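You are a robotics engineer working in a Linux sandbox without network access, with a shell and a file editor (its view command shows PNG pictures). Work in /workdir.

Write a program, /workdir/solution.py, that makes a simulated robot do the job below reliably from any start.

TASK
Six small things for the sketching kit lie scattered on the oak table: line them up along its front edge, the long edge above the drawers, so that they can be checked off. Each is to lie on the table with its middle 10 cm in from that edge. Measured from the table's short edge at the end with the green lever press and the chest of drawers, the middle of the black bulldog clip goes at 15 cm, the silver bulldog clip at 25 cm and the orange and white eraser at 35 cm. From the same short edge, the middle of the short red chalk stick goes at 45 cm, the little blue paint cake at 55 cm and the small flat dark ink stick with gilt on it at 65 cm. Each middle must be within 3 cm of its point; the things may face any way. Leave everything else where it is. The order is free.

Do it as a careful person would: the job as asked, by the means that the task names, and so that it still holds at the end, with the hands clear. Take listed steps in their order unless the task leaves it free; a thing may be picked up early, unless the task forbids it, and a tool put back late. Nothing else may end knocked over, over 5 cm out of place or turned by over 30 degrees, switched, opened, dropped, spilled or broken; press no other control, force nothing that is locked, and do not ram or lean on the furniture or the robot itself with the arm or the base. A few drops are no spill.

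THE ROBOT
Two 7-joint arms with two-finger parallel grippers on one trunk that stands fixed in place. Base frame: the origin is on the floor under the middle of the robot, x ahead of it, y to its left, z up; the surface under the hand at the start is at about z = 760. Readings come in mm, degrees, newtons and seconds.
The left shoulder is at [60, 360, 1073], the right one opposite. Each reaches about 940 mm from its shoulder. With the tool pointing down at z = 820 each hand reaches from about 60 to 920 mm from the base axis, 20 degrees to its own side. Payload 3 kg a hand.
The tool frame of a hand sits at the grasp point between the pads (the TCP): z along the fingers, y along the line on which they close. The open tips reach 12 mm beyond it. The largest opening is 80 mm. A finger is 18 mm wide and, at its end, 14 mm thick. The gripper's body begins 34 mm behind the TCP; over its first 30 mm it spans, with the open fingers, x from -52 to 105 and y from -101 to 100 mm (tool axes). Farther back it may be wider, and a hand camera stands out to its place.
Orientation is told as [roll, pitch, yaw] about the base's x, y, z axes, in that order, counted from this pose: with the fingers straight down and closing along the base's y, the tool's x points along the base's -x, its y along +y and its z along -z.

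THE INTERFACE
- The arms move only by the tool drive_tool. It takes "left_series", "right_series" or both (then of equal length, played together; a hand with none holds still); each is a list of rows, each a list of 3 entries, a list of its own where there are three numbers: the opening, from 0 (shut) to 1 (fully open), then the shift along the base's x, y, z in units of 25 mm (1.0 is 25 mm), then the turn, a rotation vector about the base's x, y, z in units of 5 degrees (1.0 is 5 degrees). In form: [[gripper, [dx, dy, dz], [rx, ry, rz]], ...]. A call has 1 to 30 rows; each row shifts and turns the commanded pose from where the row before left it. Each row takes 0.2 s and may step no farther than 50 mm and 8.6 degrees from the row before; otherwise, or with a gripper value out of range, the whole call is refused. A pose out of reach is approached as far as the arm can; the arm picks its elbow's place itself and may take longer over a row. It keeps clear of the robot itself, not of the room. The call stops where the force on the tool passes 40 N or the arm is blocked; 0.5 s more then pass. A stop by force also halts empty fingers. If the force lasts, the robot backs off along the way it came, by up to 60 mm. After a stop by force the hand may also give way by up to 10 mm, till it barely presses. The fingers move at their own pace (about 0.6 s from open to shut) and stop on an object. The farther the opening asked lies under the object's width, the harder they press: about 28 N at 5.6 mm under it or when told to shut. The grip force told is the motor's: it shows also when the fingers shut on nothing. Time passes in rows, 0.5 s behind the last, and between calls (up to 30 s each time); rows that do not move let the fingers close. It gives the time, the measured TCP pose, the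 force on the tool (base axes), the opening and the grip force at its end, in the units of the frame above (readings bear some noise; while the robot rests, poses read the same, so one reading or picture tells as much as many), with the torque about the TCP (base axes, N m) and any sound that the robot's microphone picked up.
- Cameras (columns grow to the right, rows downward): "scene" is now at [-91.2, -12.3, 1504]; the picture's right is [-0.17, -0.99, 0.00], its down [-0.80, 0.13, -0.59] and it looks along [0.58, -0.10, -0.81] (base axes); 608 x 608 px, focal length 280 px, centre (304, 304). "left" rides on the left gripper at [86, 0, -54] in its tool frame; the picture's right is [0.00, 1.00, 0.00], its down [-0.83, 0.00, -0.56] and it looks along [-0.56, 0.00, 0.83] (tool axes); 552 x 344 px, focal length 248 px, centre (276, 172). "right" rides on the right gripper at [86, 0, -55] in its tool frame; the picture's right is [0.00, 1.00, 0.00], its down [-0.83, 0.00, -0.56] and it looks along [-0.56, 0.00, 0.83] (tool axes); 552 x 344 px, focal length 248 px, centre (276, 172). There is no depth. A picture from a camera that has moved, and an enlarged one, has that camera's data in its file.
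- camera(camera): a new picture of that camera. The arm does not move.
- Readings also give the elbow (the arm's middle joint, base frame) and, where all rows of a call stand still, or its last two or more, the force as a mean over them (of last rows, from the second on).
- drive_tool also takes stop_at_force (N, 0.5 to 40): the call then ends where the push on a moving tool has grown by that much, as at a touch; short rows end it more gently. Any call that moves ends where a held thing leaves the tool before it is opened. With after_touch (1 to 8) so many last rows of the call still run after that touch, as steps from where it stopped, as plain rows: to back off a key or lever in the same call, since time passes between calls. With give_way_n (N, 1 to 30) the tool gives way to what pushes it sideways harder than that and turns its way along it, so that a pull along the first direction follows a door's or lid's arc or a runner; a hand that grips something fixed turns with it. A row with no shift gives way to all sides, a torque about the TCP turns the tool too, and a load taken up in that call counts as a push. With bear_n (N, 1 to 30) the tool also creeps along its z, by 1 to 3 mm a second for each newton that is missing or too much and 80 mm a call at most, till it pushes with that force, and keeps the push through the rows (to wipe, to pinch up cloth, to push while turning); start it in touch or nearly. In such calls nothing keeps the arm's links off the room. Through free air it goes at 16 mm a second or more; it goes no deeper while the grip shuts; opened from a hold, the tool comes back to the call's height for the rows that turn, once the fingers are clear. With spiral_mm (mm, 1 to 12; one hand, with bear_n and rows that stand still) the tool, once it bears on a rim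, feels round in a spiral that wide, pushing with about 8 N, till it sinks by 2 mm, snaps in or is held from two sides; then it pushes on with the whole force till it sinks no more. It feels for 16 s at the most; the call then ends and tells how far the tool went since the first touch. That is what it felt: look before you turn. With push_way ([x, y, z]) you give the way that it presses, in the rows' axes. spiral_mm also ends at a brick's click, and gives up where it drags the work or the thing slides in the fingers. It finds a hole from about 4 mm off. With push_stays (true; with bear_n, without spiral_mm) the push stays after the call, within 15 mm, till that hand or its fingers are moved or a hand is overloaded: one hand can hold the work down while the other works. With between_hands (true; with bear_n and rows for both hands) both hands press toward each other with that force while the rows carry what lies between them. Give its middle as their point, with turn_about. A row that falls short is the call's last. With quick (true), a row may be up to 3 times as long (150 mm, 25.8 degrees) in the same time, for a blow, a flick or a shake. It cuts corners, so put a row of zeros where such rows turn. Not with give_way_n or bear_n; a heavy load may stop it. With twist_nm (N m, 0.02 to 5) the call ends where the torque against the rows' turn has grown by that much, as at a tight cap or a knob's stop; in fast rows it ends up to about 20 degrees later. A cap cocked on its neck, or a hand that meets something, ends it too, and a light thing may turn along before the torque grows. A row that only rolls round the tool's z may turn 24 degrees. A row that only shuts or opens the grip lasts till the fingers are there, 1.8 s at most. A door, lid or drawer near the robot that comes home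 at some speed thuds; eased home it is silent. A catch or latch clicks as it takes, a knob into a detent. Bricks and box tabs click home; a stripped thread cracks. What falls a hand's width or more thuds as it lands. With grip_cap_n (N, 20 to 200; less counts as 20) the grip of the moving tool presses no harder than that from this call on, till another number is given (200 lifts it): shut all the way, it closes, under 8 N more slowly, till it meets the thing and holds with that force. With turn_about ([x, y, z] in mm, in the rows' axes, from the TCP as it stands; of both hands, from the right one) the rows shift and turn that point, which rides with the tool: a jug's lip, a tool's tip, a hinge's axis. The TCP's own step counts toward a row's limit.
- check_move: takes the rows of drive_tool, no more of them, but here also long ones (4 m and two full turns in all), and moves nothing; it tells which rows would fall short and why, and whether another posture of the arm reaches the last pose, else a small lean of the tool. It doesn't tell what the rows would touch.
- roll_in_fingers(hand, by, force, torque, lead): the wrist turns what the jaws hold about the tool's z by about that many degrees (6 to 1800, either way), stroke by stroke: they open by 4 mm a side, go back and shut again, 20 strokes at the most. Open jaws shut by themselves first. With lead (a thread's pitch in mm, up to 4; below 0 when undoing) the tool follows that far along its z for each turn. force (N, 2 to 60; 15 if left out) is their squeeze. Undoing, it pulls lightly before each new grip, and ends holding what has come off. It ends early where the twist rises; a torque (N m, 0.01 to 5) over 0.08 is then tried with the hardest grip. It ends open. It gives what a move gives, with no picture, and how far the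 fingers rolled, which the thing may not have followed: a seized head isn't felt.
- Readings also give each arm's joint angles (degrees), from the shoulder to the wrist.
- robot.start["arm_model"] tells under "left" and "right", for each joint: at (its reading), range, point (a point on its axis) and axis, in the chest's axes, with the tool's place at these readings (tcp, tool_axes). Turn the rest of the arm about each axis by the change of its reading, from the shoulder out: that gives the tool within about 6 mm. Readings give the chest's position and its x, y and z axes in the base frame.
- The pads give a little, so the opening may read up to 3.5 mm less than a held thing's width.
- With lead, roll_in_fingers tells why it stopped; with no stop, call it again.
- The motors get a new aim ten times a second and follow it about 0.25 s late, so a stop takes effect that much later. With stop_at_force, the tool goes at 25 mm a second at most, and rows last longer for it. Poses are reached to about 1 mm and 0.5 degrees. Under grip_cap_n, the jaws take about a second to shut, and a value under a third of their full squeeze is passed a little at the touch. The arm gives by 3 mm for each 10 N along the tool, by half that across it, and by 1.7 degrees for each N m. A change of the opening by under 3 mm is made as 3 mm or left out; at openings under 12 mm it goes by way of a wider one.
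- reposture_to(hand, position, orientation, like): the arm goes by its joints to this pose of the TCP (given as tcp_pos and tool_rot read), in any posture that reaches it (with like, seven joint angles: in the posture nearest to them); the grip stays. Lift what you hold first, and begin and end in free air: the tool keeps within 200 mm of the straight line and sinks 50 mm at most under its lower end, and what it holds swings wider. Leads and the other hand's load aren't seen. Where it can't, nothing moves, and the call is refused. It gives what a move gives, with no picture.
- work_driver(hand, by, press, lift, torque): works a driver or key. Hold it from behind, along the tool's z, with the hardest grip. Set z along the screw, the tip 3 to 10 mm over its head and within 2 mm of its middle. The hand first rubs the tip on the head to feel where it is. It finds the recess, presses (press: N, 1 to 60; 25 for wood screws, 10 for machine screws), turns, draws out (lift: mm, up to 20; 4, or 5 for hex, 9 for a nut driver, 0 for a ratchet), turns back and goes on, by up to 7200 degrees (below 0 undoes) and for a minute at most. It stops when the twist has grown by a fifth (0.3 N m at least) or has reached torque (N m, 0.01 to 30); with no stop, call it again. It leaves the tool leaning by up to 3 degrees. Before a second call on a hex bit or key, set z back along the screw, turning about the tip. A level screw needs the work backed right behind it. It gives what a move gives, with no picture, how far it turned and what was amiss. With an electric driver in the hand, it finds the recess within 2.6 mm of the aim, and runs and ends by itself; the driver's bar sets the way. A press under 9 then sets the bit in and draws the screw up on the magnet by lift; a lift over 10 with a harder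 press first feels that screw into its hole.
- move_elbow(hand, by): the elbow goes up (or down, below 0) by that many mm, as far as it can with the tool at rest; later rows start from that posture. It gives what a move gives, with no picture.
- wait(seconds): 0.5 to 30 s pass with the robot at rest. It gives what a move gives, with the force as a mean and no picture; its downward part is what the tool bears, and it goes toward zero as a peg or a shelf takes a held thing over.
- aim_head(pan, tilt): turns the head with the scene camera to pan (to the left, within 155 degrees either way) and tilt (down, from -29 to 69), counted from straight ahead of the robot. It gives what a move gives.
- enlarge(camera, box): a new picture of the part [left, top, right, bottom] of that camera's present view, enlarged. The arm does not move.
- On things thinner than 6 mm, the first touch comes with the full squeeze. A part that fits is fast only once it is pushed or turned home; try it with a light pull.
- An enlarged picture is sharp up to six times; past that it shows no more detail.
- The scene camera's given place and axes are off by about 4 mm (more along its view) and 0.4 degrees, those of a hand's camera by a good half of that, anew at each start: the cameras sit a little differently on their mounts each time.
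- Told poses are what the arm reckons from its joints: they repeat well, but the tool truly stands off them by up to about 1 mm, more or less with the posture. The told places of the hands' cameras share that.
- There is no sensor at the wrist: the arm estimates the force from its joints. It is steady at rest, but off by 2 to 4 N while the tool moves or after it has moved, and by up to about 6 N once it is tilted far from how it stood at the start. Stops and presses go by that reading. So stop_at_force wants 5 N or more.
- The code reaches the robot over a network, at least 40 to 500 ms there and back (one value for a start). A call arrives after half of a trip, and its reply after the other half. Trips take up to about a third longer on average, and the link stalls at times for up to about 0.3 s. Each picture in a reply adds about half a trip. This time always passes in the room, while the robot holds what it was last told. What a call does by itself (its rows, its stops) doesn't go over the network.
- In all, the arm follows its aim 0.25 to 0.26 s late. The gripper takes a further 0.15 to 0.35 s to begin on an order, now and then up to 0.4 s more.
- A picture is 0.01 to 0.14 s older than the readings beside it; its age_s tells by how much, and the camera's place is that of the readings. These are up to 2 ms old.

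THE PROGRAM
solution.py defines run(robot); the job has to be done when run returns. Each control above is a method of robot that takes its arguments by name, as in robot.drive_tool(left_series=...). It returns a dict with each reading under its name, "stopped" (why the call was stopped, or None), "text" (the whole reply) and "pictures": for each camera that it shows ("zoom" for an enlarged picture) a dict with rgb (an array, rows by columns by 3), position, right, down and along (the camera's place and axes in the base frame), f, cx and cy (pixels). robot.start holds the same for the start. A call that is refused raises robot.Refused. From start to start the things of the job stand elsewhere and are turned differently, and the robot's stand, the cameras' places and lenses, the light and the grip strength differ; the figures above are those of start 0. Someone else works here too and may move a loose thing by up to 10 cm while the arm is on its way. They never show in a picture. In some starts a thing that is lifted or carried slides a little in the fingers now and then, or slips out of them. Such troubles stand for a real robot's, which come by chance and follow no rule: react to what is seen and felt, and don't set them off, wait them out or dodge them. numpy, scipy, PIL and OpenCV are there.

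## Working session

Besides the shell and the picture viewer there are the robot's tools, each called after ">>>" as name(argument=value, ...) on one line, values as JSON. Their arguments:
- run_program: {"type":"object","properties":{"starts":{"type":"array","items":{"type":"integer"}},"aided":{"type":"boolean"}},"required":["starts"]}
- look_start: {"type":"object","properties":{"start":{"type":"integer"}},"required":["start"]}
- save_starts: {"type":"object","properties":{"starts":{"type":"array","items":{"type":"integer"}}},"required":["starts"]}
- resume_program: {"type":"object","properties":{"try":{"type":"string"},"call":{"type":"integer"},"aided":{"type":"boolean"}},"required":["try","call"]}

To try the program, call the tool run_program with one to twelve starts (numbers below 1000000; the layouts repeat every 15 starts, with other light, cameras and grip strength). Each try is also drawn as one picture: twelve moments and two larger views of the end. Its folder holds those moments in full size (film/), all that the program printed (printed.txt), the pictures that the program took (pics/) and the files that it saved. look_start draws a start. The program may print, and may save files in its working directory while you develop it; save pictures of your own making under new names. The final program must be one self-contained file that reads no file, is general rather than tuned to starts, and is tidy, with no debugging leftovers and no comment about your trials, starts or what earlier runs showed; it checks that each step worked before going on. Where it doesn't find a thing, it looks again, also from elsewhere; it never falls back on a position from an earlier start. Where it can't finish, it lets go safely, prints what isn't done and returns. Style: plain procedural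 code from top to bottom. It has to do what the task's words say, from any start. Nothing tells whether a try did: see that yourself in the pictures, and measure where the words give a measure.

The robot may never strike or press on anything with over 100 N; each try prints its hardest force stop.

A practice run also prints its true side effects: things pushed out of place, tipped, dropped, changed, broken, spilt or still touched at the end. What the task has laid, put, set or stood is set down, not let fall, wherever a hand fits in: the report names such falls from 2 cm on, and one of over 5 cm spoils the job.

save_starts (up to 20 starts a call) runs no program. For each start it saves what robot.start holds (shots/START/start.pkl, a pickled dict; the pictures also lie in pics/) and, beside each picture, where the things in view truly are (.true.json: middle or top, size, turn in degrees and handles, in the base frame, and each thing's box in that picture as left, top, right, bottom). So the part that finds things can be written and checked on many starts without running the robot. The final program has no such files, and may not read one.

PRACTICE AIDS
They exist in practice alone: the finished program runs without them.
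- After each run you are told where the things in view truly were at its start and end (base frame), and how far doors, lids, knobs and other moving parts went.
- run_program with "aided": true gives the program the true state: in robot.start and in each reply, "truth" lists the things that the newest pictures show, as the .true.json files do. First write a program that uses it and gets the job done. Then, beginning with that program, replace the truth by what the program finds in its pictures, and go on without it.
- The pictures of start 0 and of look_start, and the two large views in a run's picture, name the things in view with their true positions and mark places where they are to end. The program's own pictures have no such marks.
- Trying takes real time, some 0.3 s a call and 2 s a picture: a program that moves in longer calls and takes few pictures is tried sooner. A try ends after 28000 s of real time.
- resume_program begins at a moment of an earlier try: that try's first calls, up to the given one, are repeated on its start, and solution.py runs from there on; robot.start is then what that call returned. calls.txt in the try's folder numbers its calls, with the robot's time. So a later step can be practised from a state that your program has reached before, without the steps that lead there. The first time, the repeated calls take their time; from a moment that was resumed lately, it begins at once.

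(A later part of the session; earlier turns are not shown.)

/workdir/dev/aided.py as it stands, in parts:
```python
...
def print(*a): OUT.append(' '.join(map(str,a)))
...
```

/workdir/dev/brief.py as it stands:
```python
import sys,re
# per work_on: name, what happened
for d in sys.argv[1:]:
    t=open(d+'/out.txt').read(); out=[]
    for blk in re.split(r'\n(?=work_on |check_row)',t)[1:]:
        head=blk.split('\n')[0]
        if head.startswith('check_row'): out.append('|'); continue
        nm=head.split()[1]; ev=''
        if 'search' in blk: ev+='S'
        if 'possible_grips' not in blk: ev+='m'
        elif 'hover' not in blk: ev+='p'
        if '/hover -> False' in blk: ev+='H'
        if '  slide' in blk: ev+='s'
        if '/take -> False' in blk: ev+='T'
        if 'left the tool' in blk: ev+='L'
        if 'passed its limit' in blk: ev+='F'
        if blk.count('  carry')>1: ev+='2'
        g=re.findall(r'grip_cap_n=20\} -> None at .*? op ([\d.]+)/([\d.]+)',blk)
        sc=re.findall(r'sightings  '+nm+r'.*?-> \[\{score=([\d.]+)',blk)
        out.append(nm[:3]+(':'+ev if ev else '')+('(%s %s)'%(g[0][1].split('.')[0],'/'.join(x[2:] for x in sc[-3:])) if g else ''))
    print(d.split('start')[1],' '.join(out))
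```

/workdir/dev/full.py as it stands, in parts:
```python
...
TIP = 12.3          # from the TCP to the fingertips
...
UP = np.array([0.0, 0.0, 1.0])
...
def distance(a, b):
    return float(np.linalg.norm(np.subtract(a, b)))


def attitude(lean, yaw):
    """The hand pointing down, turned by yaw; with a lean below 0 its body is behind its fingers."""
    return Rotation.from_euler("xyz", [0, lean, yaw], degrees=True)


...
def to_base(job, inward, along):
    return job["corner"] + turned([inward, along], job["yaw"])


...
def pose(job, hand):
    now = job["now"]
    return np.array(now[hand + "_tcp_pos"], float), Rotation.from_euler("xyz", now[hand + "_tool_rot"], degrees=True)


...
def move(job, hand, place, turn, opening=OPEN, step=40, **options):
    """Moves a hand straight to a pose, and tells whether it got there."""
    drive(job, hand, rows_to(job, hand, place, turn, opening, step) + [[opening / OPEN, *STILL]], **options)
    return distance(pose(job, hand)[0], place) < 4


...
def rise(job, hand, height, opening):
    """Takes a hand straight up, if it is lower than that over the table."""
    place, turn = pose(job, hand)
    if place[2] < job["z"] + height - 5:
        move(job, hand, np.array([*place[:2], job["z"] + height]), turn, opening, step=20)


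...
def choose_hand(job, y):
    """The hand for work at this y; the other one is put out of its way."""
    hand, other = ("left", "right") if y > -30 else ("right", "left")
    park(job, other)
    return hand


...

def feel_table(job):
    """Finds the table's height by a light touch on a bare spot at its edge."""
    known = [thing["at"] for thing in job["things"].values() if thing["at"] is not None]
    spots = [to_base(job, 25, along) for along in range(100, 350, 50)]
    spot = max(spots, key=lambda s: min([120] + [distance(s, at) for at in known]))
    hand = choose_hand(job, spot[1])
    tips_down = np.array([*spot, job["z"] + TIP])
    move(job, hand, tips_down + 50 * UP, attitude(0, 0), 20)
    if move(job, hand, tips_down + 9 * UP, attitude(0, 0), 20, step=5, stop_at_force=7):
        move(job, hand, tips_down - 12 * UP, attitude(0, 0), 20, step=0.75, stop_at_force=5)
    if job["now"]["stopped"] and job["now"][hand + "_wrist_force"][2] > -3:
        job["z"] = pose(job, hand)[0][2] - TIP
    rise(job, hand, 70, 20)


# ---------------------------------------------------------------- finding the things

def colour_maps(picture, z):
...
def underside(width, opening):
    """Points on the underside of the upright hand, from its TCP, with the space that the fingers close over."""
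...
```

>>> run_program(starts=[46,53])

```text
start 46: the program ran to its end; ended at 316 s after 166 calls; force stops 0; side effects: none; picture: runs/016_start46/film.png
truly, at the start (base frame, mm): bulldog clip middle [497.0, -88.0, 765.0], turned 51.0 degrees; oak table front strip top [475.0, 450.0, 760.0], turned -90.0 degrees; bulldog clip middle [488.0, -290.0, 765.0], turned -81.0 degrees; eraser middle [553.0, 162.0, 766.0], turned -90.0 degrees; red chalk middle [525.0, 163.0, 764.0], turned -90.0 degrees; cobalt blue cake middle [513.0, 315.0, 764.0], turned 33.0 degrees; gilt ink stick middle [777.0, 336.0, 764.0], turned -90.0 degrees; bulldog clip jaw middle [495.0, -90.0, 771.0], turned to -0.0 degrees (shut 0.0, open 32.0); embosser lever middle [717.0, -210.0, 969.0], turned to -0.0 degrees (shut 0.0, open 50.0); bulldog clip jaw middle [488.0, -287.0, 771.0], turned to -0.0 degrees (shut 0.0, open 32.0); trial card middle [665.0, 65.0, 761.0], turned -94.0 degrees; blotted card middle [658.0, -240.0, 761.0], turned -87.0 degrees; slate inkstone middle [750.0, 215.0, 770.0], turned -90.0 degrees; supply drawer middle [582.0, 100.0, 665.0], slid to 0.0 (shut 0.0, open 320.0); quill pen middle [684.0, 439.0, 763.0], turned -91.0 degrees; fine red brush middle [709.0, 439.0, 761.0], turned -91.0 degrees
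truly, at the end (base frame, mm): bulldog clip middle [452.0, -200.0, 765.0], turned 1.0 degrees; oak table front strip top [475.0, 450.0, 760.0], turned -90.0 degrees; bulldog clip middle [448.0, -102.0, 765.0], turned -179.0 degrees; eraser middle [450.0, 0.0, 766.0], turned -90.0 degrees; red chalk middle [449.0, 100.0, 764.0], turned -89.0 degrees; cobalt blue cake middle [451.0, 199.0, 764.0], turned 0.0 degrees; gilt ink stick middle [451.0, 300.0, 764.0], turned -90.0 degrees; bulldog clip jaw middle [449.0, -200.0, 771.0], turned to -0.0 degrees (shut 0.0, open 32.0); embosser lever middle [717.0, -210.0, 969.0], turned to -0.0 degrees (shut 0.0, open 50.0); quill pen middle [684.0, 439.0, 763.0], turned -91.0 degrees; brown pencil stub middle [696.0, 433.0, 762.0], turned -92.0 degrees
truly, parts that move: bulldog clip jaw turns from 0 (shut) to 32 (open) degrees: -0 at the start, -0 to -0 on the way, -0 at the end; embosser lever turns from 0 (shut) to 50 (open) degrees: -0 at the start, -0 to -0 on the way, -0 at the end; bulldog clip jaw turns from 0 (shut) to 32 (open) degrees: -0 at the start, -0 to -0 on the way, -0 at the end; supply drawer slides from 0 (shut) to 320 (open) mm: 0 at the start, 0 to 0 on the way, 0 at the end; embossing die slides from 0 (shut) to 12 (open) mm: 0 at the start, 0 to 0 on the way, 0 at the end; bulldog clip jaw turns from 0 (shut) to 32 (open) degrees: -0 at the start, -0 to -0 on the way, -0 at the end; bulldog clip jaw turns from 0 (shut) to 32 (open) degrees: -0 at the start, -0 to -0 on the way, -0 at the end; bulldog clip jaw turns from 0 (shut) to 32 (open) degrees: -0 at the start, -0 to -0 on the way, -0 at the end
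z 760.0 corner [349.4, -350.6] 0.00 {left=[0.5, -1.0, -1.0] right=[0.5, -0.5, -2.5]} tries [1, 2, 1, 1, 1, 1] slides [0, 0, 0, 0, 0, 0] blocked [0, 0, 0, 0, 0, 0]
All six things are lined up.

start 53: the program ran to its end; ended at 297 s after 162 calls; force stops 0; side effects: none; picture: runs/016_start53/film.png
truly, at the start (base frame, mm): bulldog clip middle [481.0, -192.0, 765.0], turned 169.0 degrees; oak table front strip top [475.0, 350.0, 760.0], turned -90.0 degrees; bulldog clip middle [532.0, -380.0, 765.0], turned 3.0 degrees; eraser middle [541.0, 31.0, 766.0], turned -90.0 degrees; red chalk middle [594.0, -141.0, 764.0], turned -90.0 degrees; cobalt blue cake middle [543.0, 146.0, 764.0], turned -77.0 degrees; gilt ink stick middle [820.0, 210.0, 764.0], turned -90.0 degrees; embosser lever middle [717.0, -310.0, 969.0], turned to -0.0 degrees (shut 0.0, open 50.0); bulldog clip jaw middle [484.0, -192.0, 771.0], turned to -0.0 degrees (shut 0.0, open 32.0); bulldog clip jaw middle [529.0, -380.0, 771.0], turned to -0.0 degrees (shut 0.0, open 32.0); blotted card middle [658.0, -340.0, 761.0], turned -87.0 degrees; embossing die middle [782.0, -310.0, 817.0], slid to 0.0 (shut 0.0, open 12.0); small presentation card middle [755.0, -160.0, 761.0], turned -84.0 degrees; slate inkstone middle [750.0, 115.0, 770.0], turned -90.0 degrees; trial card middle [665.0, -35.0, 761.0], turned -94.0 degrees; quill pen middle [684.0, 339.0, 763.0], turned -91.0 degrees
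truly, at the end (base frame, mm): bulldog clip middle [448.0, -299.0, 765.0], turned 180.0 degrees; oak table front strip top [475.0, 350.0, 760.0], turned -90.0 degrees; bulldog clip middle [450.0, -199.0, 765.0], turned 0.0 degrees; eraser middle [452.0, -99.0, 766.0], turned -180.0 degrees; red chalk middle [450.0, 0.0, 764.0], turned -90.0 degrees; cobalt blue cake middle [453.0, 100.0, 764.0], turned 0.0 degrees; gilt ink stick middle [451.0, 201.0, 764.0], turned -90.0 degrees; bulldog clip jaw middle [451.0, -299.0, 771.0], turned to -0.0 degrees (shut 0.0, open 32.0); embosser lever middle [717.0, -310.0, 969.0], turned to -0.0 degrees (shut 0.0, open 50.0); bulldog clip jaw middle [447.0, -199.0, 771.0], turned to -0.0 degrees (shut 0.0, open 32.0); blotted card middle [658.0, -340.0, 761.0], turned -87.0 degrees; quill pen middle [684.0, 339.0, 763.0], turned -91.0 degrees
truly, parts that move: embosser lever turns from 0 (shut) to 50 (open) degrees: -0 at the start, -0 to -0 on the way, -0 at the end; bulldog clip jaw turns from 0 (shut) to 32 (open) degrees: -0 at the start, -0 to -0 on the way, -0 at the end; bulldog clip jaw turns from 0 (shut) to 32 (open) degrees: -0 at the start, -0 to -0 on the way, -0 at the end; embossing die slides from 0 (shut) to 12 (open) mm: 0 at the start, 0 to 0 on the way, 0 at the end; supply drawer slides from 0 (shut) to 320 (open) mm: 0 at the start, 0 to 0 on the way, 0 at the end; bulldog clip jaw turns from 0 (shut) to 32 (open) degrees: -0 at the start, -0 to -0 on the way, -0 at the end; bulldog clip jaw turns from 0 (shut) to 32 (open) degrees: -0 at the start, -0 to -0 on the way, -0 at the end; bulldog clip jaw turns from 0 (shut) to 32 (open) degrees: -0 at the start, -0 to -0 on the way, -0 at the end
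z 760.4 corner [350.4, -449.0] 0.00 {left=[-3.0, 2.0, -0.5] right=[-0.5, 2.0, 5.5]} tries [1, 3, 1, 1, 1, 1] slides [0, 0, 0, 0, 0, 0] blocked [0, 0, 0, 0, 0, 0]
All six things are lined up.
```

```bash
cd /workdir; python3 dev/brief.py runs/016_*; python3 - <<'E'
for s in (46,53):
    for r in ('015','016'):
        L=[l.split() for l in open(f'runs/{r}_start{s}/calls.txt')]
        t=[0]+[float(l[1]) for l in L]
        print(r,s,' '.join(f"{l[0]}{l[3][0] if l[3]!='check_move' else 'k'}{'' if l[3]!='drive_tool' else ':%.1f'%(t[i+1]-t[i])}" for i,l in enumerate(L) if i>=16))
E
grep -n "left" runs/016_start53/out.txt | grep -o "at \[[^]]*\]\|el \[.*\] j \[[^]]*\]" | paste - - | tail -40
```

```text
46 | bla(19 85/87/85) sil:L(19 84/67/86) era(19 81/84/82) red(18 67/74/70) blu(16 82/83/83) ink(19 73/68/65) sil(18 85/58/85) |
53 | bla(16 80/71/80) sil:HT era(16 81/74/70) red(17 67/75/70) blu(17 81/77/79) ink(19 67/72/67) sil:m sil(21 82/89/83) |
015 46 17d:17.1 18d:2.7 19d:4.0 20d:1.5 21d:1.9 22c 23d:3.9 24d:2.5 25c 26d:3.3 27d:2.9 28c 29d:1.8 30c 31d:1.4 32c 33k 34d:2.5 35d:4.7 36c 37d:1.6 38d:3.3 39d:1.7 40d:6.8 41d:1.8 42d:1.4 43d:1.6 44d:1.9 45c 46d:2.7 47c 48d:2.0 49c 50d:1.4 51c 52k 53d:3.9 54d:4.9 55c 56d:1.5 57d:3.3 58d:1.7 59d:6.7 60d:1.7 61d:1.3 62d:1.7 63d:1.5 64c 65d:3.7 66d:2.8 67c 68d:2.4 69c 70d:1.4 71c 72k 73d:1.2 74d:5.0 75c 76d:1.5 77d:3.3 78d:1.5 79d:6.8 80d:1.3 81d:6.8 82d:1.3 83d:1.1 84d:1.5 85d:1.5 86c 87d:3.2 88c 89d:2.2 90c 91d:1.4 92c 93k 94d:1.3 95d:5.0 96c 97d:1.5 98d:3.3 99d:1.5 100d:6.8 101d:1.7 102d:1.3 103d:1.7 104d:1.5 105c 106d:2.7 107c 108d:1.6 109c 110d:1.4 111c 112k 113d:2.0 114d:4.9 115c 116d:1.4 117d:3.1 118d:1.5 119d:6.7 120d:1.9 121d:1.1 122d:1.7 123d:1.5 124c 125d:3.7 126c 127d:1.6 128c 129d:1.5 130c 131k 132d:1.4 133d:5.1 134c 135d:1.5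 136d:3.3 137d:1.5 138d:6.7 139d:1.7 140d:1.3 141d:1.4 142d:2.3 143c 144d:3.1 145c 146d:2.7 147c 148d:1.4 149c 150k 151d:3.5 152d:4.9 153c 154d:1.5 155d:3.3 156d:1.5 157d:6.8 158d:1.7 159d:1.3 160d:1.7 161d:1.5 162c 163d:4.7 164d:3.1 165c 166d:4.0 167d:2.4 168c 169d:3.4
016 46 17d:16.3 18d:2.7 19d:3.9 20d:1.5 21d:1.9 22c 23d:3.8 24d:2.5 25c 26d:3.4 27d:2.8 28c 29d:1.8 30c 31d:1.4 32c 33k 34d:2.5 35d:4.7 36c 37d:1.7 38d:3.3 39d:1.7 40d:6.7 41d:1.8 42d:1.3 43d:1.7 44d:1.5 45c 46d:2.5 47c 48d:2.1 49c 50d:1.4 51c 52k 53d:3.9 54d:4.7 55c 56d:1.6 57d:3.3 58d:1.8 59d:2.7 60d:1.3 61d:1.5 62d:3.1 63c 64d:3.3 65d:2.7 66c 67d:2.1 68c 69d:1.4 70c 71k 72d:1.3 73d:5.0 74c 75d:1.6 76d:3.3 77d:1.4 78d:6.8 79d:2.0 80d:1.3 81d:1.7 82d:1.5 83c 84d:2.7 85c 86d:2.0 87c 88d:1.4 89c 90k 91d:1.3 92d:4.8 93c 94d:1.5 95d:3.3 96d:1.6 97d:6.7 98d:1.7 99d:1.1 100d:1.7 101d:1.5 102c 103d:3.0 104c 105d:1.6 106c 107d:1.4 108c 109k 110d:1.9 111d:4.8 112c 113d:1.5 114d:3.5 115d:2.2 116d:6.9 117d:1.7 118d:1.3 119d:1.7 120d:2.0 121c 122d:3.4 123c 124d:1.6 125c 126d:1.4 127c 128k 129d:1.5 130d:3.8 131c 132d:1.4 133d:3.3 134d:1.6 135d:6.8 136d:1.7 137d:1.3 138d:1.5 139d:3.3 140c 141d:2.5 142d:2.5 143c 144d:2.3 145c 146d:1.3 147c 148k 149d:3.3 150d:4.9 151c 152d:1.5 153d:3.3 154d:1.5 155d:6.8 156d:1.9 157d:1.3 158d:1.7 159d:1.5 160c 161d:2.2 162c 163d:4.0 164d:2.4 165c 166d:3.4
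015 53 17d:17.5 18d:2.7 19d:3.6 20d:1.9 21d:1.8 22c 23d:3.3 24d:3.0 25c 26d:3.4 27d:2.5 28c 29d:2.2 30c 31d:1.3 32c 33k 34d:1.2 35d:5.1 36c 37d:1.5 38d:3.2 39d:1.9 40d:6.7 41d:1.6 42d:1.2 43d:1.7 44d:1.4 45c 46d:2.4 47c 48d:1.8 49c 50d:1.3 51c 52k 53d:1.4 54d:4.5 55c 56d:1.6 57d:3.2 58d:1.6 59d:6.7 60d:1.7 61d:1.0 62d:1.6 63d:1.5 64c 65d:3.7 66c 67d:2.4 68c 69d:1.5 70c 71k 72d:3.9 73d:4.8 74c 75d:1.4 76d:3.3 77d:1.6 78d:6.7 79d:1.6 80d:1.3 81d:1.4 82d:1.4 83c 84d:3.1 85c 86d:2.2 87c 88d:1.3 89c 90k 91d:1.2 92d:4.9 93c 94d:1.5 95d:3.2 96d:1.9 97d:6.7 98d:1.8 99d:1.3 100d:1.6 101d:1.4 102c 103d:3.9 104d:2.7 105c 106d:1.8 107c 108d:1.3 109c 110k 111d:3.0 112d:4.7 113c 114d:1.3 115d:3.3 116d:1.6 117d:6.7 118d:1.8 119d:1.3 120d:1.6 121d:1.4 122c 123d:3.7 124c 125d:1.6 126c 127d:1.3 128c 129k 130d:1.4 131d:4.7 132c 133d:1.4 134d:3.2 135d:1.7 136d:6.7 137d:1.6 138d:1.2 139d:1.5 140d:1.8 141c 142d:2.8 143d:2.4 144c 145d:3.4 146d:2.8 147c 148d:3.8
016 53 17d:17.7 18d:2.6 19d:3.3 20d:1.5 21d:1.8 22c 23d:3.3 24d:2.9 25c 26d:3.3 27d:2.4 28c 29d:2.2 30c 31d:1.3 32c 33k 34d:1.3 35d:5.2 36c 37d:1.5 38d:3.2 39d:1.8 40d:6.7 41d:1.9 42d:1.2 43d:1.6 44d:1.5 45c 46d:2.2 47c 48d:1.9 49c 50d:1.3 51c 52k 53d:1.3 54d:4.4 55c 56d:1.1 57d:1.3 58d:3.2 59c 60d:2.2 61c 62d:1.3 63c 64k 65d:4.0 66d:4.8 67c 68d:1.5 69d:3.3 70d:1.8 71d:6.7 72d:1.6 73d:1.1 74d:1.6 75d:1.9 76c 77d:2.5 78c 79d:2.2 80c 81d:1.3 82c 83k 84d:1.2 85d:4.9 86c 87d:1.5 88d:3.2 89d:1.8 90d:6.7 91d:1.7 92d:1.2 93d:1.6 94d:1.5 95c 96d:4.1 97d:2.6 98c 99d:1.8 100c 101d:1.3 102c 103k 104d:3.0 105d:4.8 106c 107d:1.3 108d:3.3 109d:1.8 110d:6.7 111d:1.6 112d:1.0 113d:1.7 114d:1.4 115c 116d:3.6 117c 118d:1.6 119c 120d:1.4 121c 122k 123d:1.4 124d:4.9 125c 126d:1.4 127d:3.2 128d:1.7 129d:6.7 130d:1.8 131d:1.2 132d:1.5 133d:1.9 134c 135d:2.8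 136d:2.1 137c 138d:2.2 139c 140d:2.0 141c 142d:1.4 143c 144k 145d:1.4 146d:4.4 147c 148d:1.5 149d:3.2 150d:1.9 151d:6.7 152d:1.6 153d:1.0 154d:1.7 155d:1.4 156c 157d:2.0 158c 159d:3.4 160d:2.8 161c 162d:3.6
at [379.6, 429.7, 1079.7]	el [-92.0, 382.9, 1361.0] j [2, -42, -13, 155, -9, 67, -4]
at [430.0, 101.3, 910.0]	el [126.0, 313.2, 1389.0] j [20, 0, 15, 146, 0, 34, 35]
at [379.8, 429.7, 1079.6]	el [-90.9, 381.0, 1361.9] j [1, -42, -12, 155, -9, 67, -4]
at [492.4, 147.4, 909.7]	el [156.0, 316.8, 1381.9] j [17, 4, 9, 141, -1, 35, 27]
at [493.0, 187.8, 911.1]	el [145.0, 326.8, 1386.9] j [15, 2, 7, 144, 0, 35, 22]
at [452.3, 146.9, 910.6]	el [126.1, 323.0, 1391.1] j [18, -1, 10, 147, 0, 34, 28]
at [452.9, 146.9, 835.5]	el [190.0, 308.1, 1367.8] j [14, 11, 13, 147, -6, 22, -43]
at [539.9, 147.5, 801.9]	el [258.0, 300.0, 1324.8] j [13, 25, 10, 131, -10, 24, -45]
at [541.6, 144.9, 796.7]	el [262.0, 297.8, 1322.1] j [13, 26, 10, 131, -10, 24, -44]
at [540.6, 146.4, 773.9]	el [276.0, 294.1, 1308.9] j [14, 29, 9, 130, -11, 21, -44]
at [451.1, 100.9, 782.0]	el [212.9, 238.0, 1335.0] j [41, 22, -6, 142, 8, 17, 27]
at [451.3, 100.1, 774.1]	el [217.9, 235.0, 1330.2] j [41, 24, -6, 141, 8, 16, 27]
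at [451.1, 100.7, 835.3]	el [180.1, 265.0, 1361.0] j [43, 13, -8, 143, 5, 24, 30]
at [401.8, 100.0, 910.8]	el [110.9, 324.9, 1394.0] j [45, -4, -8, 150, -1, 33, 38]
at [759.3, 202.7, 910.3]	el [311.0, 271.9, 1262.2] j [24, 40, -14, 84, 11, 57, 7]
at [759.0, 242.8, 911.3]	el [309.9, 286.2, 1268.9] j [21, 39, -14, 87, 11, 55, 4]
at [719.4, 202.6, 910.1]	el [286.1, 273.8, 1292.9] j [26, 33, -14, 96, 10, 51, 8]
at [719.8, 202.1, 835.2]	el [293.1, 257.0, 1278.0] j [28, 37, -14, 112, 10, 13, 9]
at [813.8, 211.2, 803.2]	el [345.9, 265.1, 1198.1] j [22, 53, -12, 86, 10, 23, 7]
at [813.9, 209.2, 799.5]	el [347.2, 264.7, 1195.9] j [21, 54, -11, 86, 10, 22, 7]
at [813.9, 208.9, 776.2]	el [353.0, 262.8, 1181.1] j [21, 56, -11, 85, 10, 20, 8]
at [444.9, 201.1, 784.6]	el [214.0, 238.2, 1333.9] j [43, 22, -12, 159, 20, -19, 13]
at [444.4, 200.9, 776.3]	el [220.9, 234.9, 1328.1] j [42, 24, -10, 158, 19, -20, 14]
at [444.5, 200.5, 835.7]	el [154.9, 252.0, 1366.1] j [66, 13, -31, 161, 34, -9, 3]
at [400.3, 200.8, 910.7]	el [12.1, 229.9, 1368.9] j [144, 27, -112, 158, 40, 40, -4]
at [380.1, 430.2, 1079.3]	el [-26.0, 178.9, 1330.9] j [129, 49, -146, 153, 26, 73, -36]
at [429.4, 100.5, 910.7]	el [10.9, 155.0, 1322.9] j [126, 38, -89, 142, 52, 50, -1]
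at [381.1, 431.3, 1080.6]	el [-18.9, 170.1, 1327.1] j [126, 50, -144, 153, 28, 74, -38]
```

```bash
cd /workdir; cat > solution.py <<'E'
def run(robot):
    print(robot.start["stopped"], robot.start["right_tcp_pos"], robot.start["right_wrist_force"], robot.start["left_tcp_pos"], robot.start["left_wrist_force"])
E
```

```text
(no output)
```

>>> resume_program(try="015_start53", call=19)

```text
start 53: the program ran to its end; ended at 40 s after 0 calls; force stops 1, the hardest at 40 N; side effects: none; picture: runs/017_start53/film.png
truly, at the start (base frame, mm): bulldog clip middle [481.0, -192.0, 765.0], turned 169.0 degrees; oak table front strip top [475.0, 350.0, 760.0], turned -90.0 degrees; bulldog clip middle [532.0, -380.0, 765.0], turned 3.0 degrees; eraser middle [541.0, 31.0, 766.0], turned -90.0 degrees; red chalk middle [594.0, -141.0, 764.0], turned -90.0 degrees; cobalt blue cake middle [543.0, 146.0, 764.0], turned -77.0 degrees; gilt ink stick middle [820.0, 210.0, 764.0], turned -90.0 degrees; embosser lever middle [717.0, -310.0, 969.0], turned to -0.0 degrees (shut 0.0, open 50.0); bulldog clip jaw middle [484.0, -192.0, 771.0], turned to -0.0 degrees (shut 0.0, open 32.0); bulldog clip jaw middle [529.0, -380.0, 771.0], turned to -0.0 degrees (shut 0.0, open 32.0); blotted card middle [658.0, -340.0, 761.0], turned -87.0 degrees; embossing die middle [782.0, -310.0, 817.0], slid to 0.0 (shut 0.0, open 12.0); small presentation card middle [755.0, -160.0, 761.0], turned -84.0 degrees; slate inkstone middle [750.0, 115.0, 770.0], turned -90.0 degrees; trial card middle [665.0, -35.0, 761.0], turned -94.0 degrees; quill pen middle [684.0, 339.0, 763.0], turned -91.0 degrees
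truly, at the end (base frame, mm): oak table front strip top [475.0, 350.0, 760.0], turned -90.0 degrees; eraser middle [541.0, 31.0, 766.0], turned -90.0 degrees; red chalk middle [594.0, -141.0, 764.0], turned -90.0 degrees; cobalt blue cake middle [543.0, 146.0, 764.0], turned -77.0 degrees; gilt ink stick middle [820.0, 210.0, 764.0], turned -90.0 degrees; bulldog clip jaw middle [484.0, -192.0, 771.0], turned to -0.0 degrees (shut 0.0, open 32.0); blotted card middle [658.0, -340.0, 761.0], turned -87.0 degrees; embosser lever middle [717.0, -310.0, 969.0], turned to -0.0 degrees (shut 0.0, open 50.0); embossing die middle [782.0, -310.0, 817.0], slid to 0.0 (shut 0.0, open 12.0); supply drawer middle [582.0, 0.0, 665.0], slid to 0.0 (shut 0.0, open 320.0); small presentation card middle [755.0, -160.0, 761.0], turned -84.0 degrees; trial card middle [665.0, -35.0, 761.0], turned -94.0 degrees; quill pen middle [684.0, 339.0, 763.0], turned -91.0 degrees
truly, parts that move: embosser lever turns from 0 (shut) to 50 (open) degrees: -0 at the start, -0 to -0 on the way, -0 at the end; bulldog clip jaw turns from 0 (shut) to 32 (open) degrees: -0 at the start, -0 to -0 on the way, -0 at the end; bulldog clip jaw turns from 0 (shut) to 32 (open) degrees: -0 at the start, -0 to -0 on the way, -0 at the end; embossing die slides from 0 (shut) to 12 (open) mm: 0 at the start, 0 to 0 on the way, 0 at the end; supply drawer slides from 0 (shut) to 320 (open) mm: 0 at the start, 0 to 0 on the way, 0 at the end; bulldog clip jaw turns from 0 (shut) to 32 (open) degrees: -0 at the start, -0 to -0 on the way, -0 at the end
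stopped in row 15 (right hand): the force on the tool passed its limit at 40 N (the readings are from after the stop); the commanded pose is now the measured one [375.3, -348.5, 773.0] [0.3, 0.5, 0.6] [380.2, 430.0, 1080.1] [-0.9, -1.0, -1.5]
```

>>> resume_program(try="015_start46", call=19)

```text
start 46: the program ran to its end; ended at 42 s after 0 calls; force stops 1, the hardest at 40 N; side effects: none; picture: runs/018_start46/film.png
truly, at the start (base frame, mm): bulldog clip middle [497.0, -88.0, 765.0], turned 51.0 degrees; oak table front strip top [475.0, 450.0, 760.0], turned -90.0 degrees; bulldog clip middle [488.0, -290.0, 765.0], turned -81.0 degrees; eraser middle [553.0, 162.0, 766.0], turned -90.0 degrees; red chalk middle [525.0, 163.0, 764.0], turned -90.0 degrees; cobalt blue cake middle [513.0, 315.0, 764.0], turned 33.0 degrees; gilt ink stick middle [777.0, 336.0, 764.0], turned -90.0 degrees; bulldog clip jaw middle [495.0, -90.0, 771.0], turned to -0.0 degrees (shut 0.0, open 32.0); embosser lever middle [717.0, -210.0, 969.0], turned to -0.0 degrees (shut 0.0, open 50.0); bulldog clip jaw middle [488.0, -287.0, 771.0], turned to -0.0 degrees (shut 0.0, open 32.0); trial card middle [665.0, 65.0, 761.0], turned -94.0 degrees; blotted card middle [658.0, -240.0, 761.0], turned -87.0 degrees; slate inkstone middle [750.0, 215.0, 770.0], turned -90.0 degrees; supply drawer middle [582.0, 100.0, 665.0], slid to 0.0 (shut 0.0, open 320.0); quill pen middle [684.0, 439.0, 763.0], turned -91.0 degrees; fine red brush middle [709.0, 439.0, 761.0], turned -91.0 degrees
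truly, at the end (base frame, mm): bulldog clip middle [497.0, -88.0, 765.0], turned 51.0 degrees; oak table front strip top [475.0, 450.0, 760.0], turned -90.0 degrees; eraser middle [553.0, 162.0, 766.0], turned -90.0 degrees; red chalk middle [525.0, 163.0, 764.0], turned -90.0 degrees; cobalt blue cake middle [513.0, 315.0, 764.0], turned 33.0 degrees; gilt ink stick middle [777.0, 336.0, 764.0], turned -90.0 degrees; bulldog clip jaw middle [495.0, -90.0, 771.0], turned to -0.0 degrees (shut 0.0, open 32.0); blotted card middle [658.0, -240.0, 761.0], turned -87.0 degrees; embosser lever middle [717.0, -210.0, 969.0], turned to -0.0 degrees (shut 0.0, open 50.0); embossing die middle [782.0, -210.0, 817.0], slid to 0.0 (shut 0.0, open 12.0); supply drawer middle [582.0, 100.0, 665.0], slid to 0.0 (shut 0.0, open 320.0); small presentation card middle [755.0, -60.0, 761.0], turned -84.0 degrees; trial card middle [665.0, 65.0, 761.0], turned -94.0 degrees; quill pen middle [684.0, 439.0, 763.0], turned -91.0 degrees
truly, parts that move: bulldog clip jaw turns from 0 (shut) to 32 (open) degrees: -0 at the start, -0 to -0 on the way, -0 at the end; embosser lever turns from 0 (shut) to 50 (open) degrees: -0 at the start, -0 to -0 on the way, -0 at the end; bulldog clip jaw turns from 0 (shut) to 32 (open) degrees: -0 at the start, -0 to -0 on the way, -0 at the end; supply drawer slides from 0 (shut) to 320 (open) mm: 0 at the start, 0 to 0 on the way, 0 at the end; embossing die slides from 0 (shut) to 12 (open) mm: 0 at the start, 0 to 0 on the way, 0 at the end; bulldog clip jaw turns from 0 (shut) to 32 (open) degrees: -0 at the start, -0 to -0 on the way, -0 at the end
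stopped in row 17 (right hand): the force on the tool passed its limit at 40 N (the readings are from after the stop); the commanded pose is now the measured one [374.9, -250.8, 772.4] [0.6, -0.5, 0.7] [379.4, 429.5, 1079.9] [-0.4, 0.7, 0.3]
```

```bash
cd /workdir; cp dev/full.py solution.py
```

```text
(no output)
```

```bash
cd /workdir; cat dev/full.py > solution.py; cat >> solution.py <<'E'


def run(robot):
    job = dict(robot=robot, now=robot.start, z=760.0)
    rng = np.random.default_rng(0)
    for label, step, lean, opening in (("0.75", 0.75, 0, 20), ("0.3", 0.3, 0, 20), ("0.75 lean", 0.75, -10, 20), ("0.75 shut", 0.75, 0, 0)):
        hard, zs = 0, []
        for i in range(30):
            heel = TIP * np.cos(np.radians(lean)) + 9 * abs(np.sin(np.radians(lean)))
            down = np.array([375 + rng.uniform(-5, 5), -250 + rng.uniform(-50, 50), 760 + heel])
            move(job, "right", down + 12 * UP, attitude(lean, 0), opening)
            move(job, "right", down + rng.uniform(3, 5) * UP, attitude(lean, 0), opening, step=3)
            move(job, "right", down - 4 * UP, attitude(lean, 0), opening, step=step, stop_at_force=5)
            hard += "passed" in (job["now"]["stopped"] or "")
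            if job["now"]["stopped"]:
                zs.append(pose(job, "right")[0][2] - heel)
            move(job, "right", pose(job, "right")[0] + 10 * UP, attitude(lean, 0), opening)
        print(label, "hard", hard, "touched", len(zs), np.mean(zs).round(2), np.std(zs).round(2), np.min(zs).round(1), np.max(zs).round(1))
E
```

```text
(no output)
```

>>> resume_program(try="015_start53", call=18)

```text
start 53: the program ran to its end; ended at 802 s after 480 calls; force stops 14, the hardest at 40 N; side effects: none; picture: runs/019_start53/film.png
truly, at the start (base frame, mm): bulldog clip middle [481.0, -192.0, 765.0], turned 169.0 degrees; oak table front strip top [475.0, 350.0, 760.0], turned -90.0 degrees; bulldog clip middle [532.0, -380.0, 765.0], turned 3.0 degrees; eraser middle [541.0, 31.0, 766.0], turned -90.0 degrees; red chalk middle [594.0, -141.0, 764.0], turned -90.0 degrees; cobalt blue cake middle [543.0, 146.0, 764.0], turned -77.0 degrees; gilt ink stick middle [820.0, 210.0, 764.0], turned -90.0 degrees; embosser lever middle [717.0, -310.0, 969.0], turned to -0.0 degrees (shut 0.0, open 50.0); bulldog clip jaw middle [484.0, -192.0, 771.0], turned to -0.0 degrees (shut 0.0, open 32.0); bulldog clip jaw middle [529.0, -380.0, 771.0], turned to -0.0 degrees (shut 0.0, open 32.0); blotted card middle [658.0, -340.0, 761.0], turned -87.0 degrees; embossing die middle [782.0, -310.0, 817.0], slid to 0.0 (shut 0.0, open 12.0); small presentation card middle [755.0, -160.0, 761.0], turned -84.0 degrees; slate inkstone middle [750.0, 115.0, 770.0], turned -90.0 degrees; trial card middle [665.0, -35.0, 761.0], turned -94.0 degrees; quill pen middle [684.0, 339.0, 763.0], turned -91.0 degrees
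truly, at the end (base frame, mm): bulldog clip middle [481.0, -192.0, 765.0], turned 169.0 degrees; oak table front strip top [475.0, 350.0, 760.0], turned -90.0 degrees; eraser middle [541.0, 31.0, 766.0], turned -90.0 degrees; red chalk middle [594.0, -141.0, 764.0], turned -90.0 degrees; cobalt blue cake middle [543.0, 146.0, 764.0], turned -77.0 degrees; gilt ink stick middle [820.0, 210.0, 764.0], turned -90.0 degrees; bulldog clip jaw middle [484.0, -192.0, 771.0], turned to -0.0 degrees (shut 0.0, open 32.0); blotted card middle [658.0, -340.0, 761.0], turned -87.0 degrees; supply drawer middle [582.0, 0.0, 665.0], slid to 0.0 (shut 0.0, open 320.0); trial card middle [665.0, -35.0, 761.0], turned -94.0 degrees; embosser lever middle [717.0, -310.0, 969.0], turned to -0.0 degrees (shut 0.0, open 50.0); small presentation card middle [755.0, -160.0, 761.0], turned -84.0 degrees; embossing die middle [782.0, -310.0, 817.0], slid to 0.0 (shut 0.0, open 12.0); quill pen middle [684.0, 339.0, 763.0], turned -91.0 degrees
truly, parts that move: embosser lever turns from 0 (shut) to 50 (open) degrees: -0 at the start, -0 to -0 on the way, -0 at the end; bulldog clip jaw turns from 0 (shut) to 32 (open) degrees: -0 at the start, -0 to -0 on the way, -0 at the end; bulldog clip jaw turns from 0 (shut) to 32 (open) degrees: -0 at the start, -0 to -0 on the way, -0 at the end; embossing die slides from 0 (shut) to 12 (open) mm: 0 at the start, 0 to 0 on the way, 0 at the end; supply drawer slides from 0 (shut) to 320 (open) mm: 0 at the start, 0 to 0 on the way, 0 at the end; bulldog clip jaw turns from 0 (shut) to 32 (open) degrees: -0 at the start, -0 to -0 on the way, -0 at the end
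0.75 hard 4 touched 30 760.27 0.24 760.0 761.3
0.3 hard 3 touched 30 760.23 0.13 760.0 760.5
0.75 lean hard 1 touched 30 760.25 0.22 760.0 761.3
0.75 shut hard 6 touched 30 760.25 0.17 760.0 761.0
```

```bash
cd /workdir; cp dev/full.py solution.py
```

```text
(no output)
```

```bash
cd /workdir; cat dev/full.py > solution.py; cat >> solution.py <<'E'


def run(robot):
    job = dict(robot=robot, now=robot.start, z=760.0)
    rng = np.random.default_rng(1)
    for label, roll, lean in (("lean-10", 0, -10), ("lean-20", 0, -20), ("lean+10", 0, 10), ("roll3 lean-10", 3, -10), ("upright", 0, 0)):
        hard, zs = 0, []
        turn = Rotation.from_euler("xyz", [roll, lean, 0], degrees=True)
        for i in range(60):
            heel = TIP * np.cos(np.radians(lean)) + 9 * abs(np.sin(np.radians(lean)))
            down = np.array([375 + rng.uniform(-5, 5), -250 + rng.uniform(-50, 50), 760 + heel])
            move(job, "right", down + 12 * UP, turn, 20)
            move(job, "right", down - 6 * UP, turn, 20, step=0.75, stop_at_force=5)
            hard += "passed" in (job["now"]["stopped"] or "")
            if job["now"]["stopped"]:
                zs.append(pose(job, "right")[0][2] - heel)
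            move(job, "right", pose(job, "right")[0] + 10 * UP, turn, 20)
        print(label, "hard", hard, "touched", len(zs), np.mean(zs).round(2), np.std(zs).round(2), np.min(zs).round(1), np.max(zs).round(1))
E
```

```text
(no output)
```

>>> resume_program(try="015_start53", call=18)

```text
start 53: the program ran to its end; ended at 2080 s after 900 calls; force stops 18, the hardest at 40 N; side effects: none; picture: runs/020_start53/film.png
truly, at the start (base frame, mm): bulldog clip middle [481.0, -192.0, 765.0], turned 169.0 degrees; oak table front strip top [475.0, 350.0, 760.0], turned -90.0 degrees; bulldog clip middle [532.0, -380.0, 765.0], turned 3.0 degrees; eraser middle [541.0, 31.0, 766.0], turned -90.0 degrees; red chalk middle [594.0, -141.0, 764.0], turned -90.0 degrees; cobalt blue cake middle [543.0, 146.0, 764.0], turned -77.0 degrees; gilt ink stick middle [820.0, 210.0, 764.0], turned -90.0 degrees; embosser lever middle [717.0, -310.0, 969.0], turned to -0.0 degrees (shut 0.0, open 50.0); bulldog clip jaw middle [484.0, -192.0, 771.0], turned to -0.0 degrees (shut 0.0, open 32.0); bulldog clip jaw middle [529.0, -380.0, 771.0], turned to -0.0 degrees (shut 0.0, open 32.0); blotted card middle [658.0, -340.0, 761.0], turned -87.0 degrees; embossing die middle [782.0, -310.0, 817.0], slid to 0.0 (shut 0.0, open 12.0); small presentation card middle [755.0, -160.0, 761.0], turned -84.0 degrees; slate inkstone middle [750.0, 115.0, 770.0], turned -90.0 degrees; trial card middle [665.0, -35.0, 761.0], turned -94.0 degrees; quill pen middle [684.0, 339.0, 763.0], turned -91.0 degrees
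truly, at the end (base frame, mm): oak table front strip top [475.0, 350.0, 760.0], turned -90.0 degrees; eraser middle [541.0, 31.0, 766.0], turned -90.0 degrees; red chalk middle [594.0, -141.0, 764.0], turned -90.0 degrees; cobalt blue cake middle [543.0, 146.0, 764.0], turned -77.0 degrees; gilt ink stick middle [820.0, 210.0, 764.0], turned -90.0 degrees; bulldog clip jaw middle [484.0, -192.0, 771.0], turned to -0.0 degrees (shut 0.0, open 32.0); blotted card middle [658.0, -340.0, 761.0], turned -87.0 degrees; supply drawer middle [582.0, 0.0, 665.0], slid to 0.0 (shut 0.0, open 320.0); trial card middle [665.0, -35.0, 761.0], turned -94.0 degrees; embosser lever middle [717.0, -310.0, 969.0], turned to -0.0 degrees (shut 0.0, open 50.0); small presentation card middle [755.0, -160.0, 761.0], turned -84.0 degrees; embossing die middle [782.0, -310.0, 817.0], slid to 0.0 (shut 0.0, open 12.0); quill pen middle [684.0, 339.0, 763.0], turned -91.0 degrees
truly, parts that move: embosser lever turns from 0 (shut) to 50 (open) degrees: -0 at the start, -0 to -0 on the way, -0 at the end; bulldog clip jaw turns from 0 (shut) to 32 (open) degrees: -0 at the start, -0 to -0 on the way, -0 at the end; bulldog clip jaw turns from 0 (shut) to 32 (open) degrees: -0 at the start, -0 to -0 on the way, -0 at the end; embossing die slides from 0 (shut) to 12 (open) mm: 0 at the start, 0 to 0 on the way, 0 at the end; supply drawer slides from 0 (shut) to 320 (open) mm: 0 at the start, 0 to 0 on the way, 0 at the end; bulldog clip jaw turns from 0 (shut) to 32 (open) degrees: -0 at the start, -0 to -0 on the way, -0 at the end
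lean-10 hard 5 touched 60 760.21 0.12 759.9 760.4
lean-20 hard 1 touched 57 760.2 0.1 760.0 760.4
lean+10 hard 5 touched 60 760.17 0.11 759.9 760.4
roll3 lean-10 hard 0 touched 60 761.37 0.12 761.0 761.6
upright hard 7 touched 60 760.22 0.11 760.0 760.5
```

```bash
cd /workdir; cp dev/full.py solution.py
```

```text
(no output)
```

```bash
cd /workdir; python3 - <<'E'
s=open('dev/full.py').read()
old=s[s.index('def feel_table(job):'):s.index('# ---------------------------------------------------------------- finding the things')]
new='''def feel_table(job):
    """Finds the table's height by a light touch of one fingertip's corner on a bare spot at its edge."""
    known = [thing["at"] for thing in job["things"].values() if thing["at"] is not None]
    spots = [to_base(job, 25, along) for along in range(100, 350, 50)]
    spot = max(spots, key=lambda s: min([120] + [distance(s, at) for at in known]))
    hand, turn = choose_hand(job, spot[1]), Rotation.from_euler("xyz", [3, 5, 0], degrees=True)
    heel = -turn.apply(underside(0, 20))[:, 2].min()
    tip_down = np.array([*spot, job["z"] + heel])
    move(job, hand, tip_down + 50 * UP, turn, 20)
    if move(job, hand, tip_down + 9 * UP, turn, 20, step=5, stop_at_force=7):
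        move(job, hand, tip_down - 12 * UP, turn, 20, step=0.75, stop_at_force=5)
    if job["now"]["stopped"] and job["now"][hand + "_wrist_force"][2] > -3:
        job["z"] = pose(job, hand)[0][2] - heel
    rise(job, hand, 70, 20)


'''
open('dev/full.py','w').write(s.replace(old,new))
E
cat dev/full.py > solution.py; cat >> solution.py <<'E'


def run(robot):
    job = dict(robot=robot, now=robot.start, z=760.0, things={}, yaw=0.0)
    rng = np.random.default_rng(2)
    zs, rejected = [], 0
    for i in range(90):
        job.update(z=760 + rng.uniform(-1, 1), corner=np.array([rng.uniform(350, 375), rng.uniform(-450, -350)]))
        before = job["z"]
        feel_table(job)
        rejected += job["z"] == before
        zs.append(job["z"])
    print("rejected", rejected, np.mean(zs).round(2), np.std(zs).round(2), np.min(zs).round(1), np.max(zs).round(1), job["now"]["right_joint angles"])
E
```

```text
(no output)
```

>>> resume_program(try="015_start53", call=18)

```text
start 53: the program ran to its end; ended at 840 s after 360 calls; force stops 0; side effects: none; picture: runs/021_start53/film.png
truly, at the start (base frame, mm): bulldog clip middle [481.0, -192.0, 765.0], turned 169.0 degrees; oak table front strip top [475.0, 350.0, 760.0], turned -90.0 degrees; bulldog clip middle [532.0, -380.0, 765.0], turned 3.0 degrees; eraser middle [541.0, 31.0, 766.0], turned -90.0 degrees; red chalk middle [594.0, -141.0, 764.0], turned -90.0 degrees; cobalt blue cake middle [543.0, 146.0, 764.0], turned -77.0 degrees; gilt ink stick middle [820.0, 210.0, 764.0], turned -90.0 degrees; embosser lever middle [717.0, -310.0, 969.0], turned to -0.0 degrees (shut 0.0, open 50.0); bulldog clip jaw middle [484.0, -192.0, 771.0], turned to -0.0 degrees (shut 0.0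, open 32.0); bulldog clip jaw middle [529.0, -380.0, 771.0], turned to -0.0 degrees (shut 0.0, open 32.0); blotted card middle [658.0, -340.0, 761.0], turned -87.0 degrees; embossing die middle [782.0, -310.0, 817.0], slid to 0.0 (shut 0.0, open 12.0); small presentation card middle [755.0, -160.0, 761.0], turned -84.0 degrees; slate inkstone middle [750.0, 115.0, 770.0], turned -90.0 degrees; trial card middle [665.0, -35.0, 761.0], turned -94.0 degrees; quill pen middle [684.0, 339.0, 763.0], turned -91.0 degrees
truly, at the end (base frame, mm): bulldog clip middle [481.0, -192.0, 765.0], turned 169.0 degrees; oak table front strip top [475.0, 350.0, 760.0], turned -90.0 degrees; bulldog clip middle [532.0, -380.0, 765.0], turned 3.0 degrees; eraser middle [541.0, 31.0, 766.0], turned -90.0 degrees; red chalk middle [594.0, -141.0, 764.0], turned -90.0 degrees; cobalt blue cake middle [543.0, 146.0, 764.0], turned -77.0 degrees; gilt ink stick middle [820.0, 210.0, 764.0], turned -90.0 degrees; bulldog clip jaw middle [529.0, -380.0, 771.0], turned to -0.0 degrees (shut 0.0, open 32.0); bulldog clip jaw middle [484.0, -192.0, 771.0], turned to -0.0 degrees (shut 0.0, open 32.0); blotted card middle [658.0, -340.0, 761.0], turned -87.0 degrees; embosser lever middle [717.0, -310.0, 969.0], turned to -0.0 degrees (shut 0.0, open 50.0); embossing die middle [782.0, -310.0, 817.0], slid to 0.0 (shut 0.0, open 12.0); small presentation card middle [755.0, -160.0, 761.0], turned -84.0 degrees; trial card middle [665.0, -35.0, 761.0], turned -94.0 degrees; supply drawer middle [582.0, 0.0, 665.0], slid to 0.0 (shut 0.0, open 320.0); quill pen middle [684.0, 339.0, 763.0], turned -91.0 degrees
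truly, parts that move: embosser lever turns from 0 (shut) to 50 (open) degrees: -0 at the start, -0 to -0 on the way, -0 at the end; bulldog clip jaw turns from 0 (shut) to 32 (open) degrees: -0 at the start, -0 to -0 on the way, -0 at the end; bulldog clip jaw turns from 0 (shut) to 32 (open) degrees: -0 at the start, -0 to -0 on the way, -0 at the end; embossing die slides from 0 (shut) to 12 (open) mm: 0 at the start, 0 to 0 on the way, 0 at the end; supply drawer slides from 0 (shut) to 320 (open) mm: 0 at the start, 0 to 0 on the way, 0 at the end
rejected 0 760.12 0.13 759.8 760.5 [-28.1, -1.0, 34.2, 164.8, 11.8, 21.1, -4.7]
```

```bash
cd /workdir; cp dev/full.py solution.py
```

```text
(no output)
```

```bash
cd /workdir; cmp dev/full.py solution.py && md5sum solution.py; cp solution.py dev/full_v4.py; grep -c "def run" solution.py
```

```text
aeade8bdc183d9bdfcb9cf52dacc489e  solution.py
1
```

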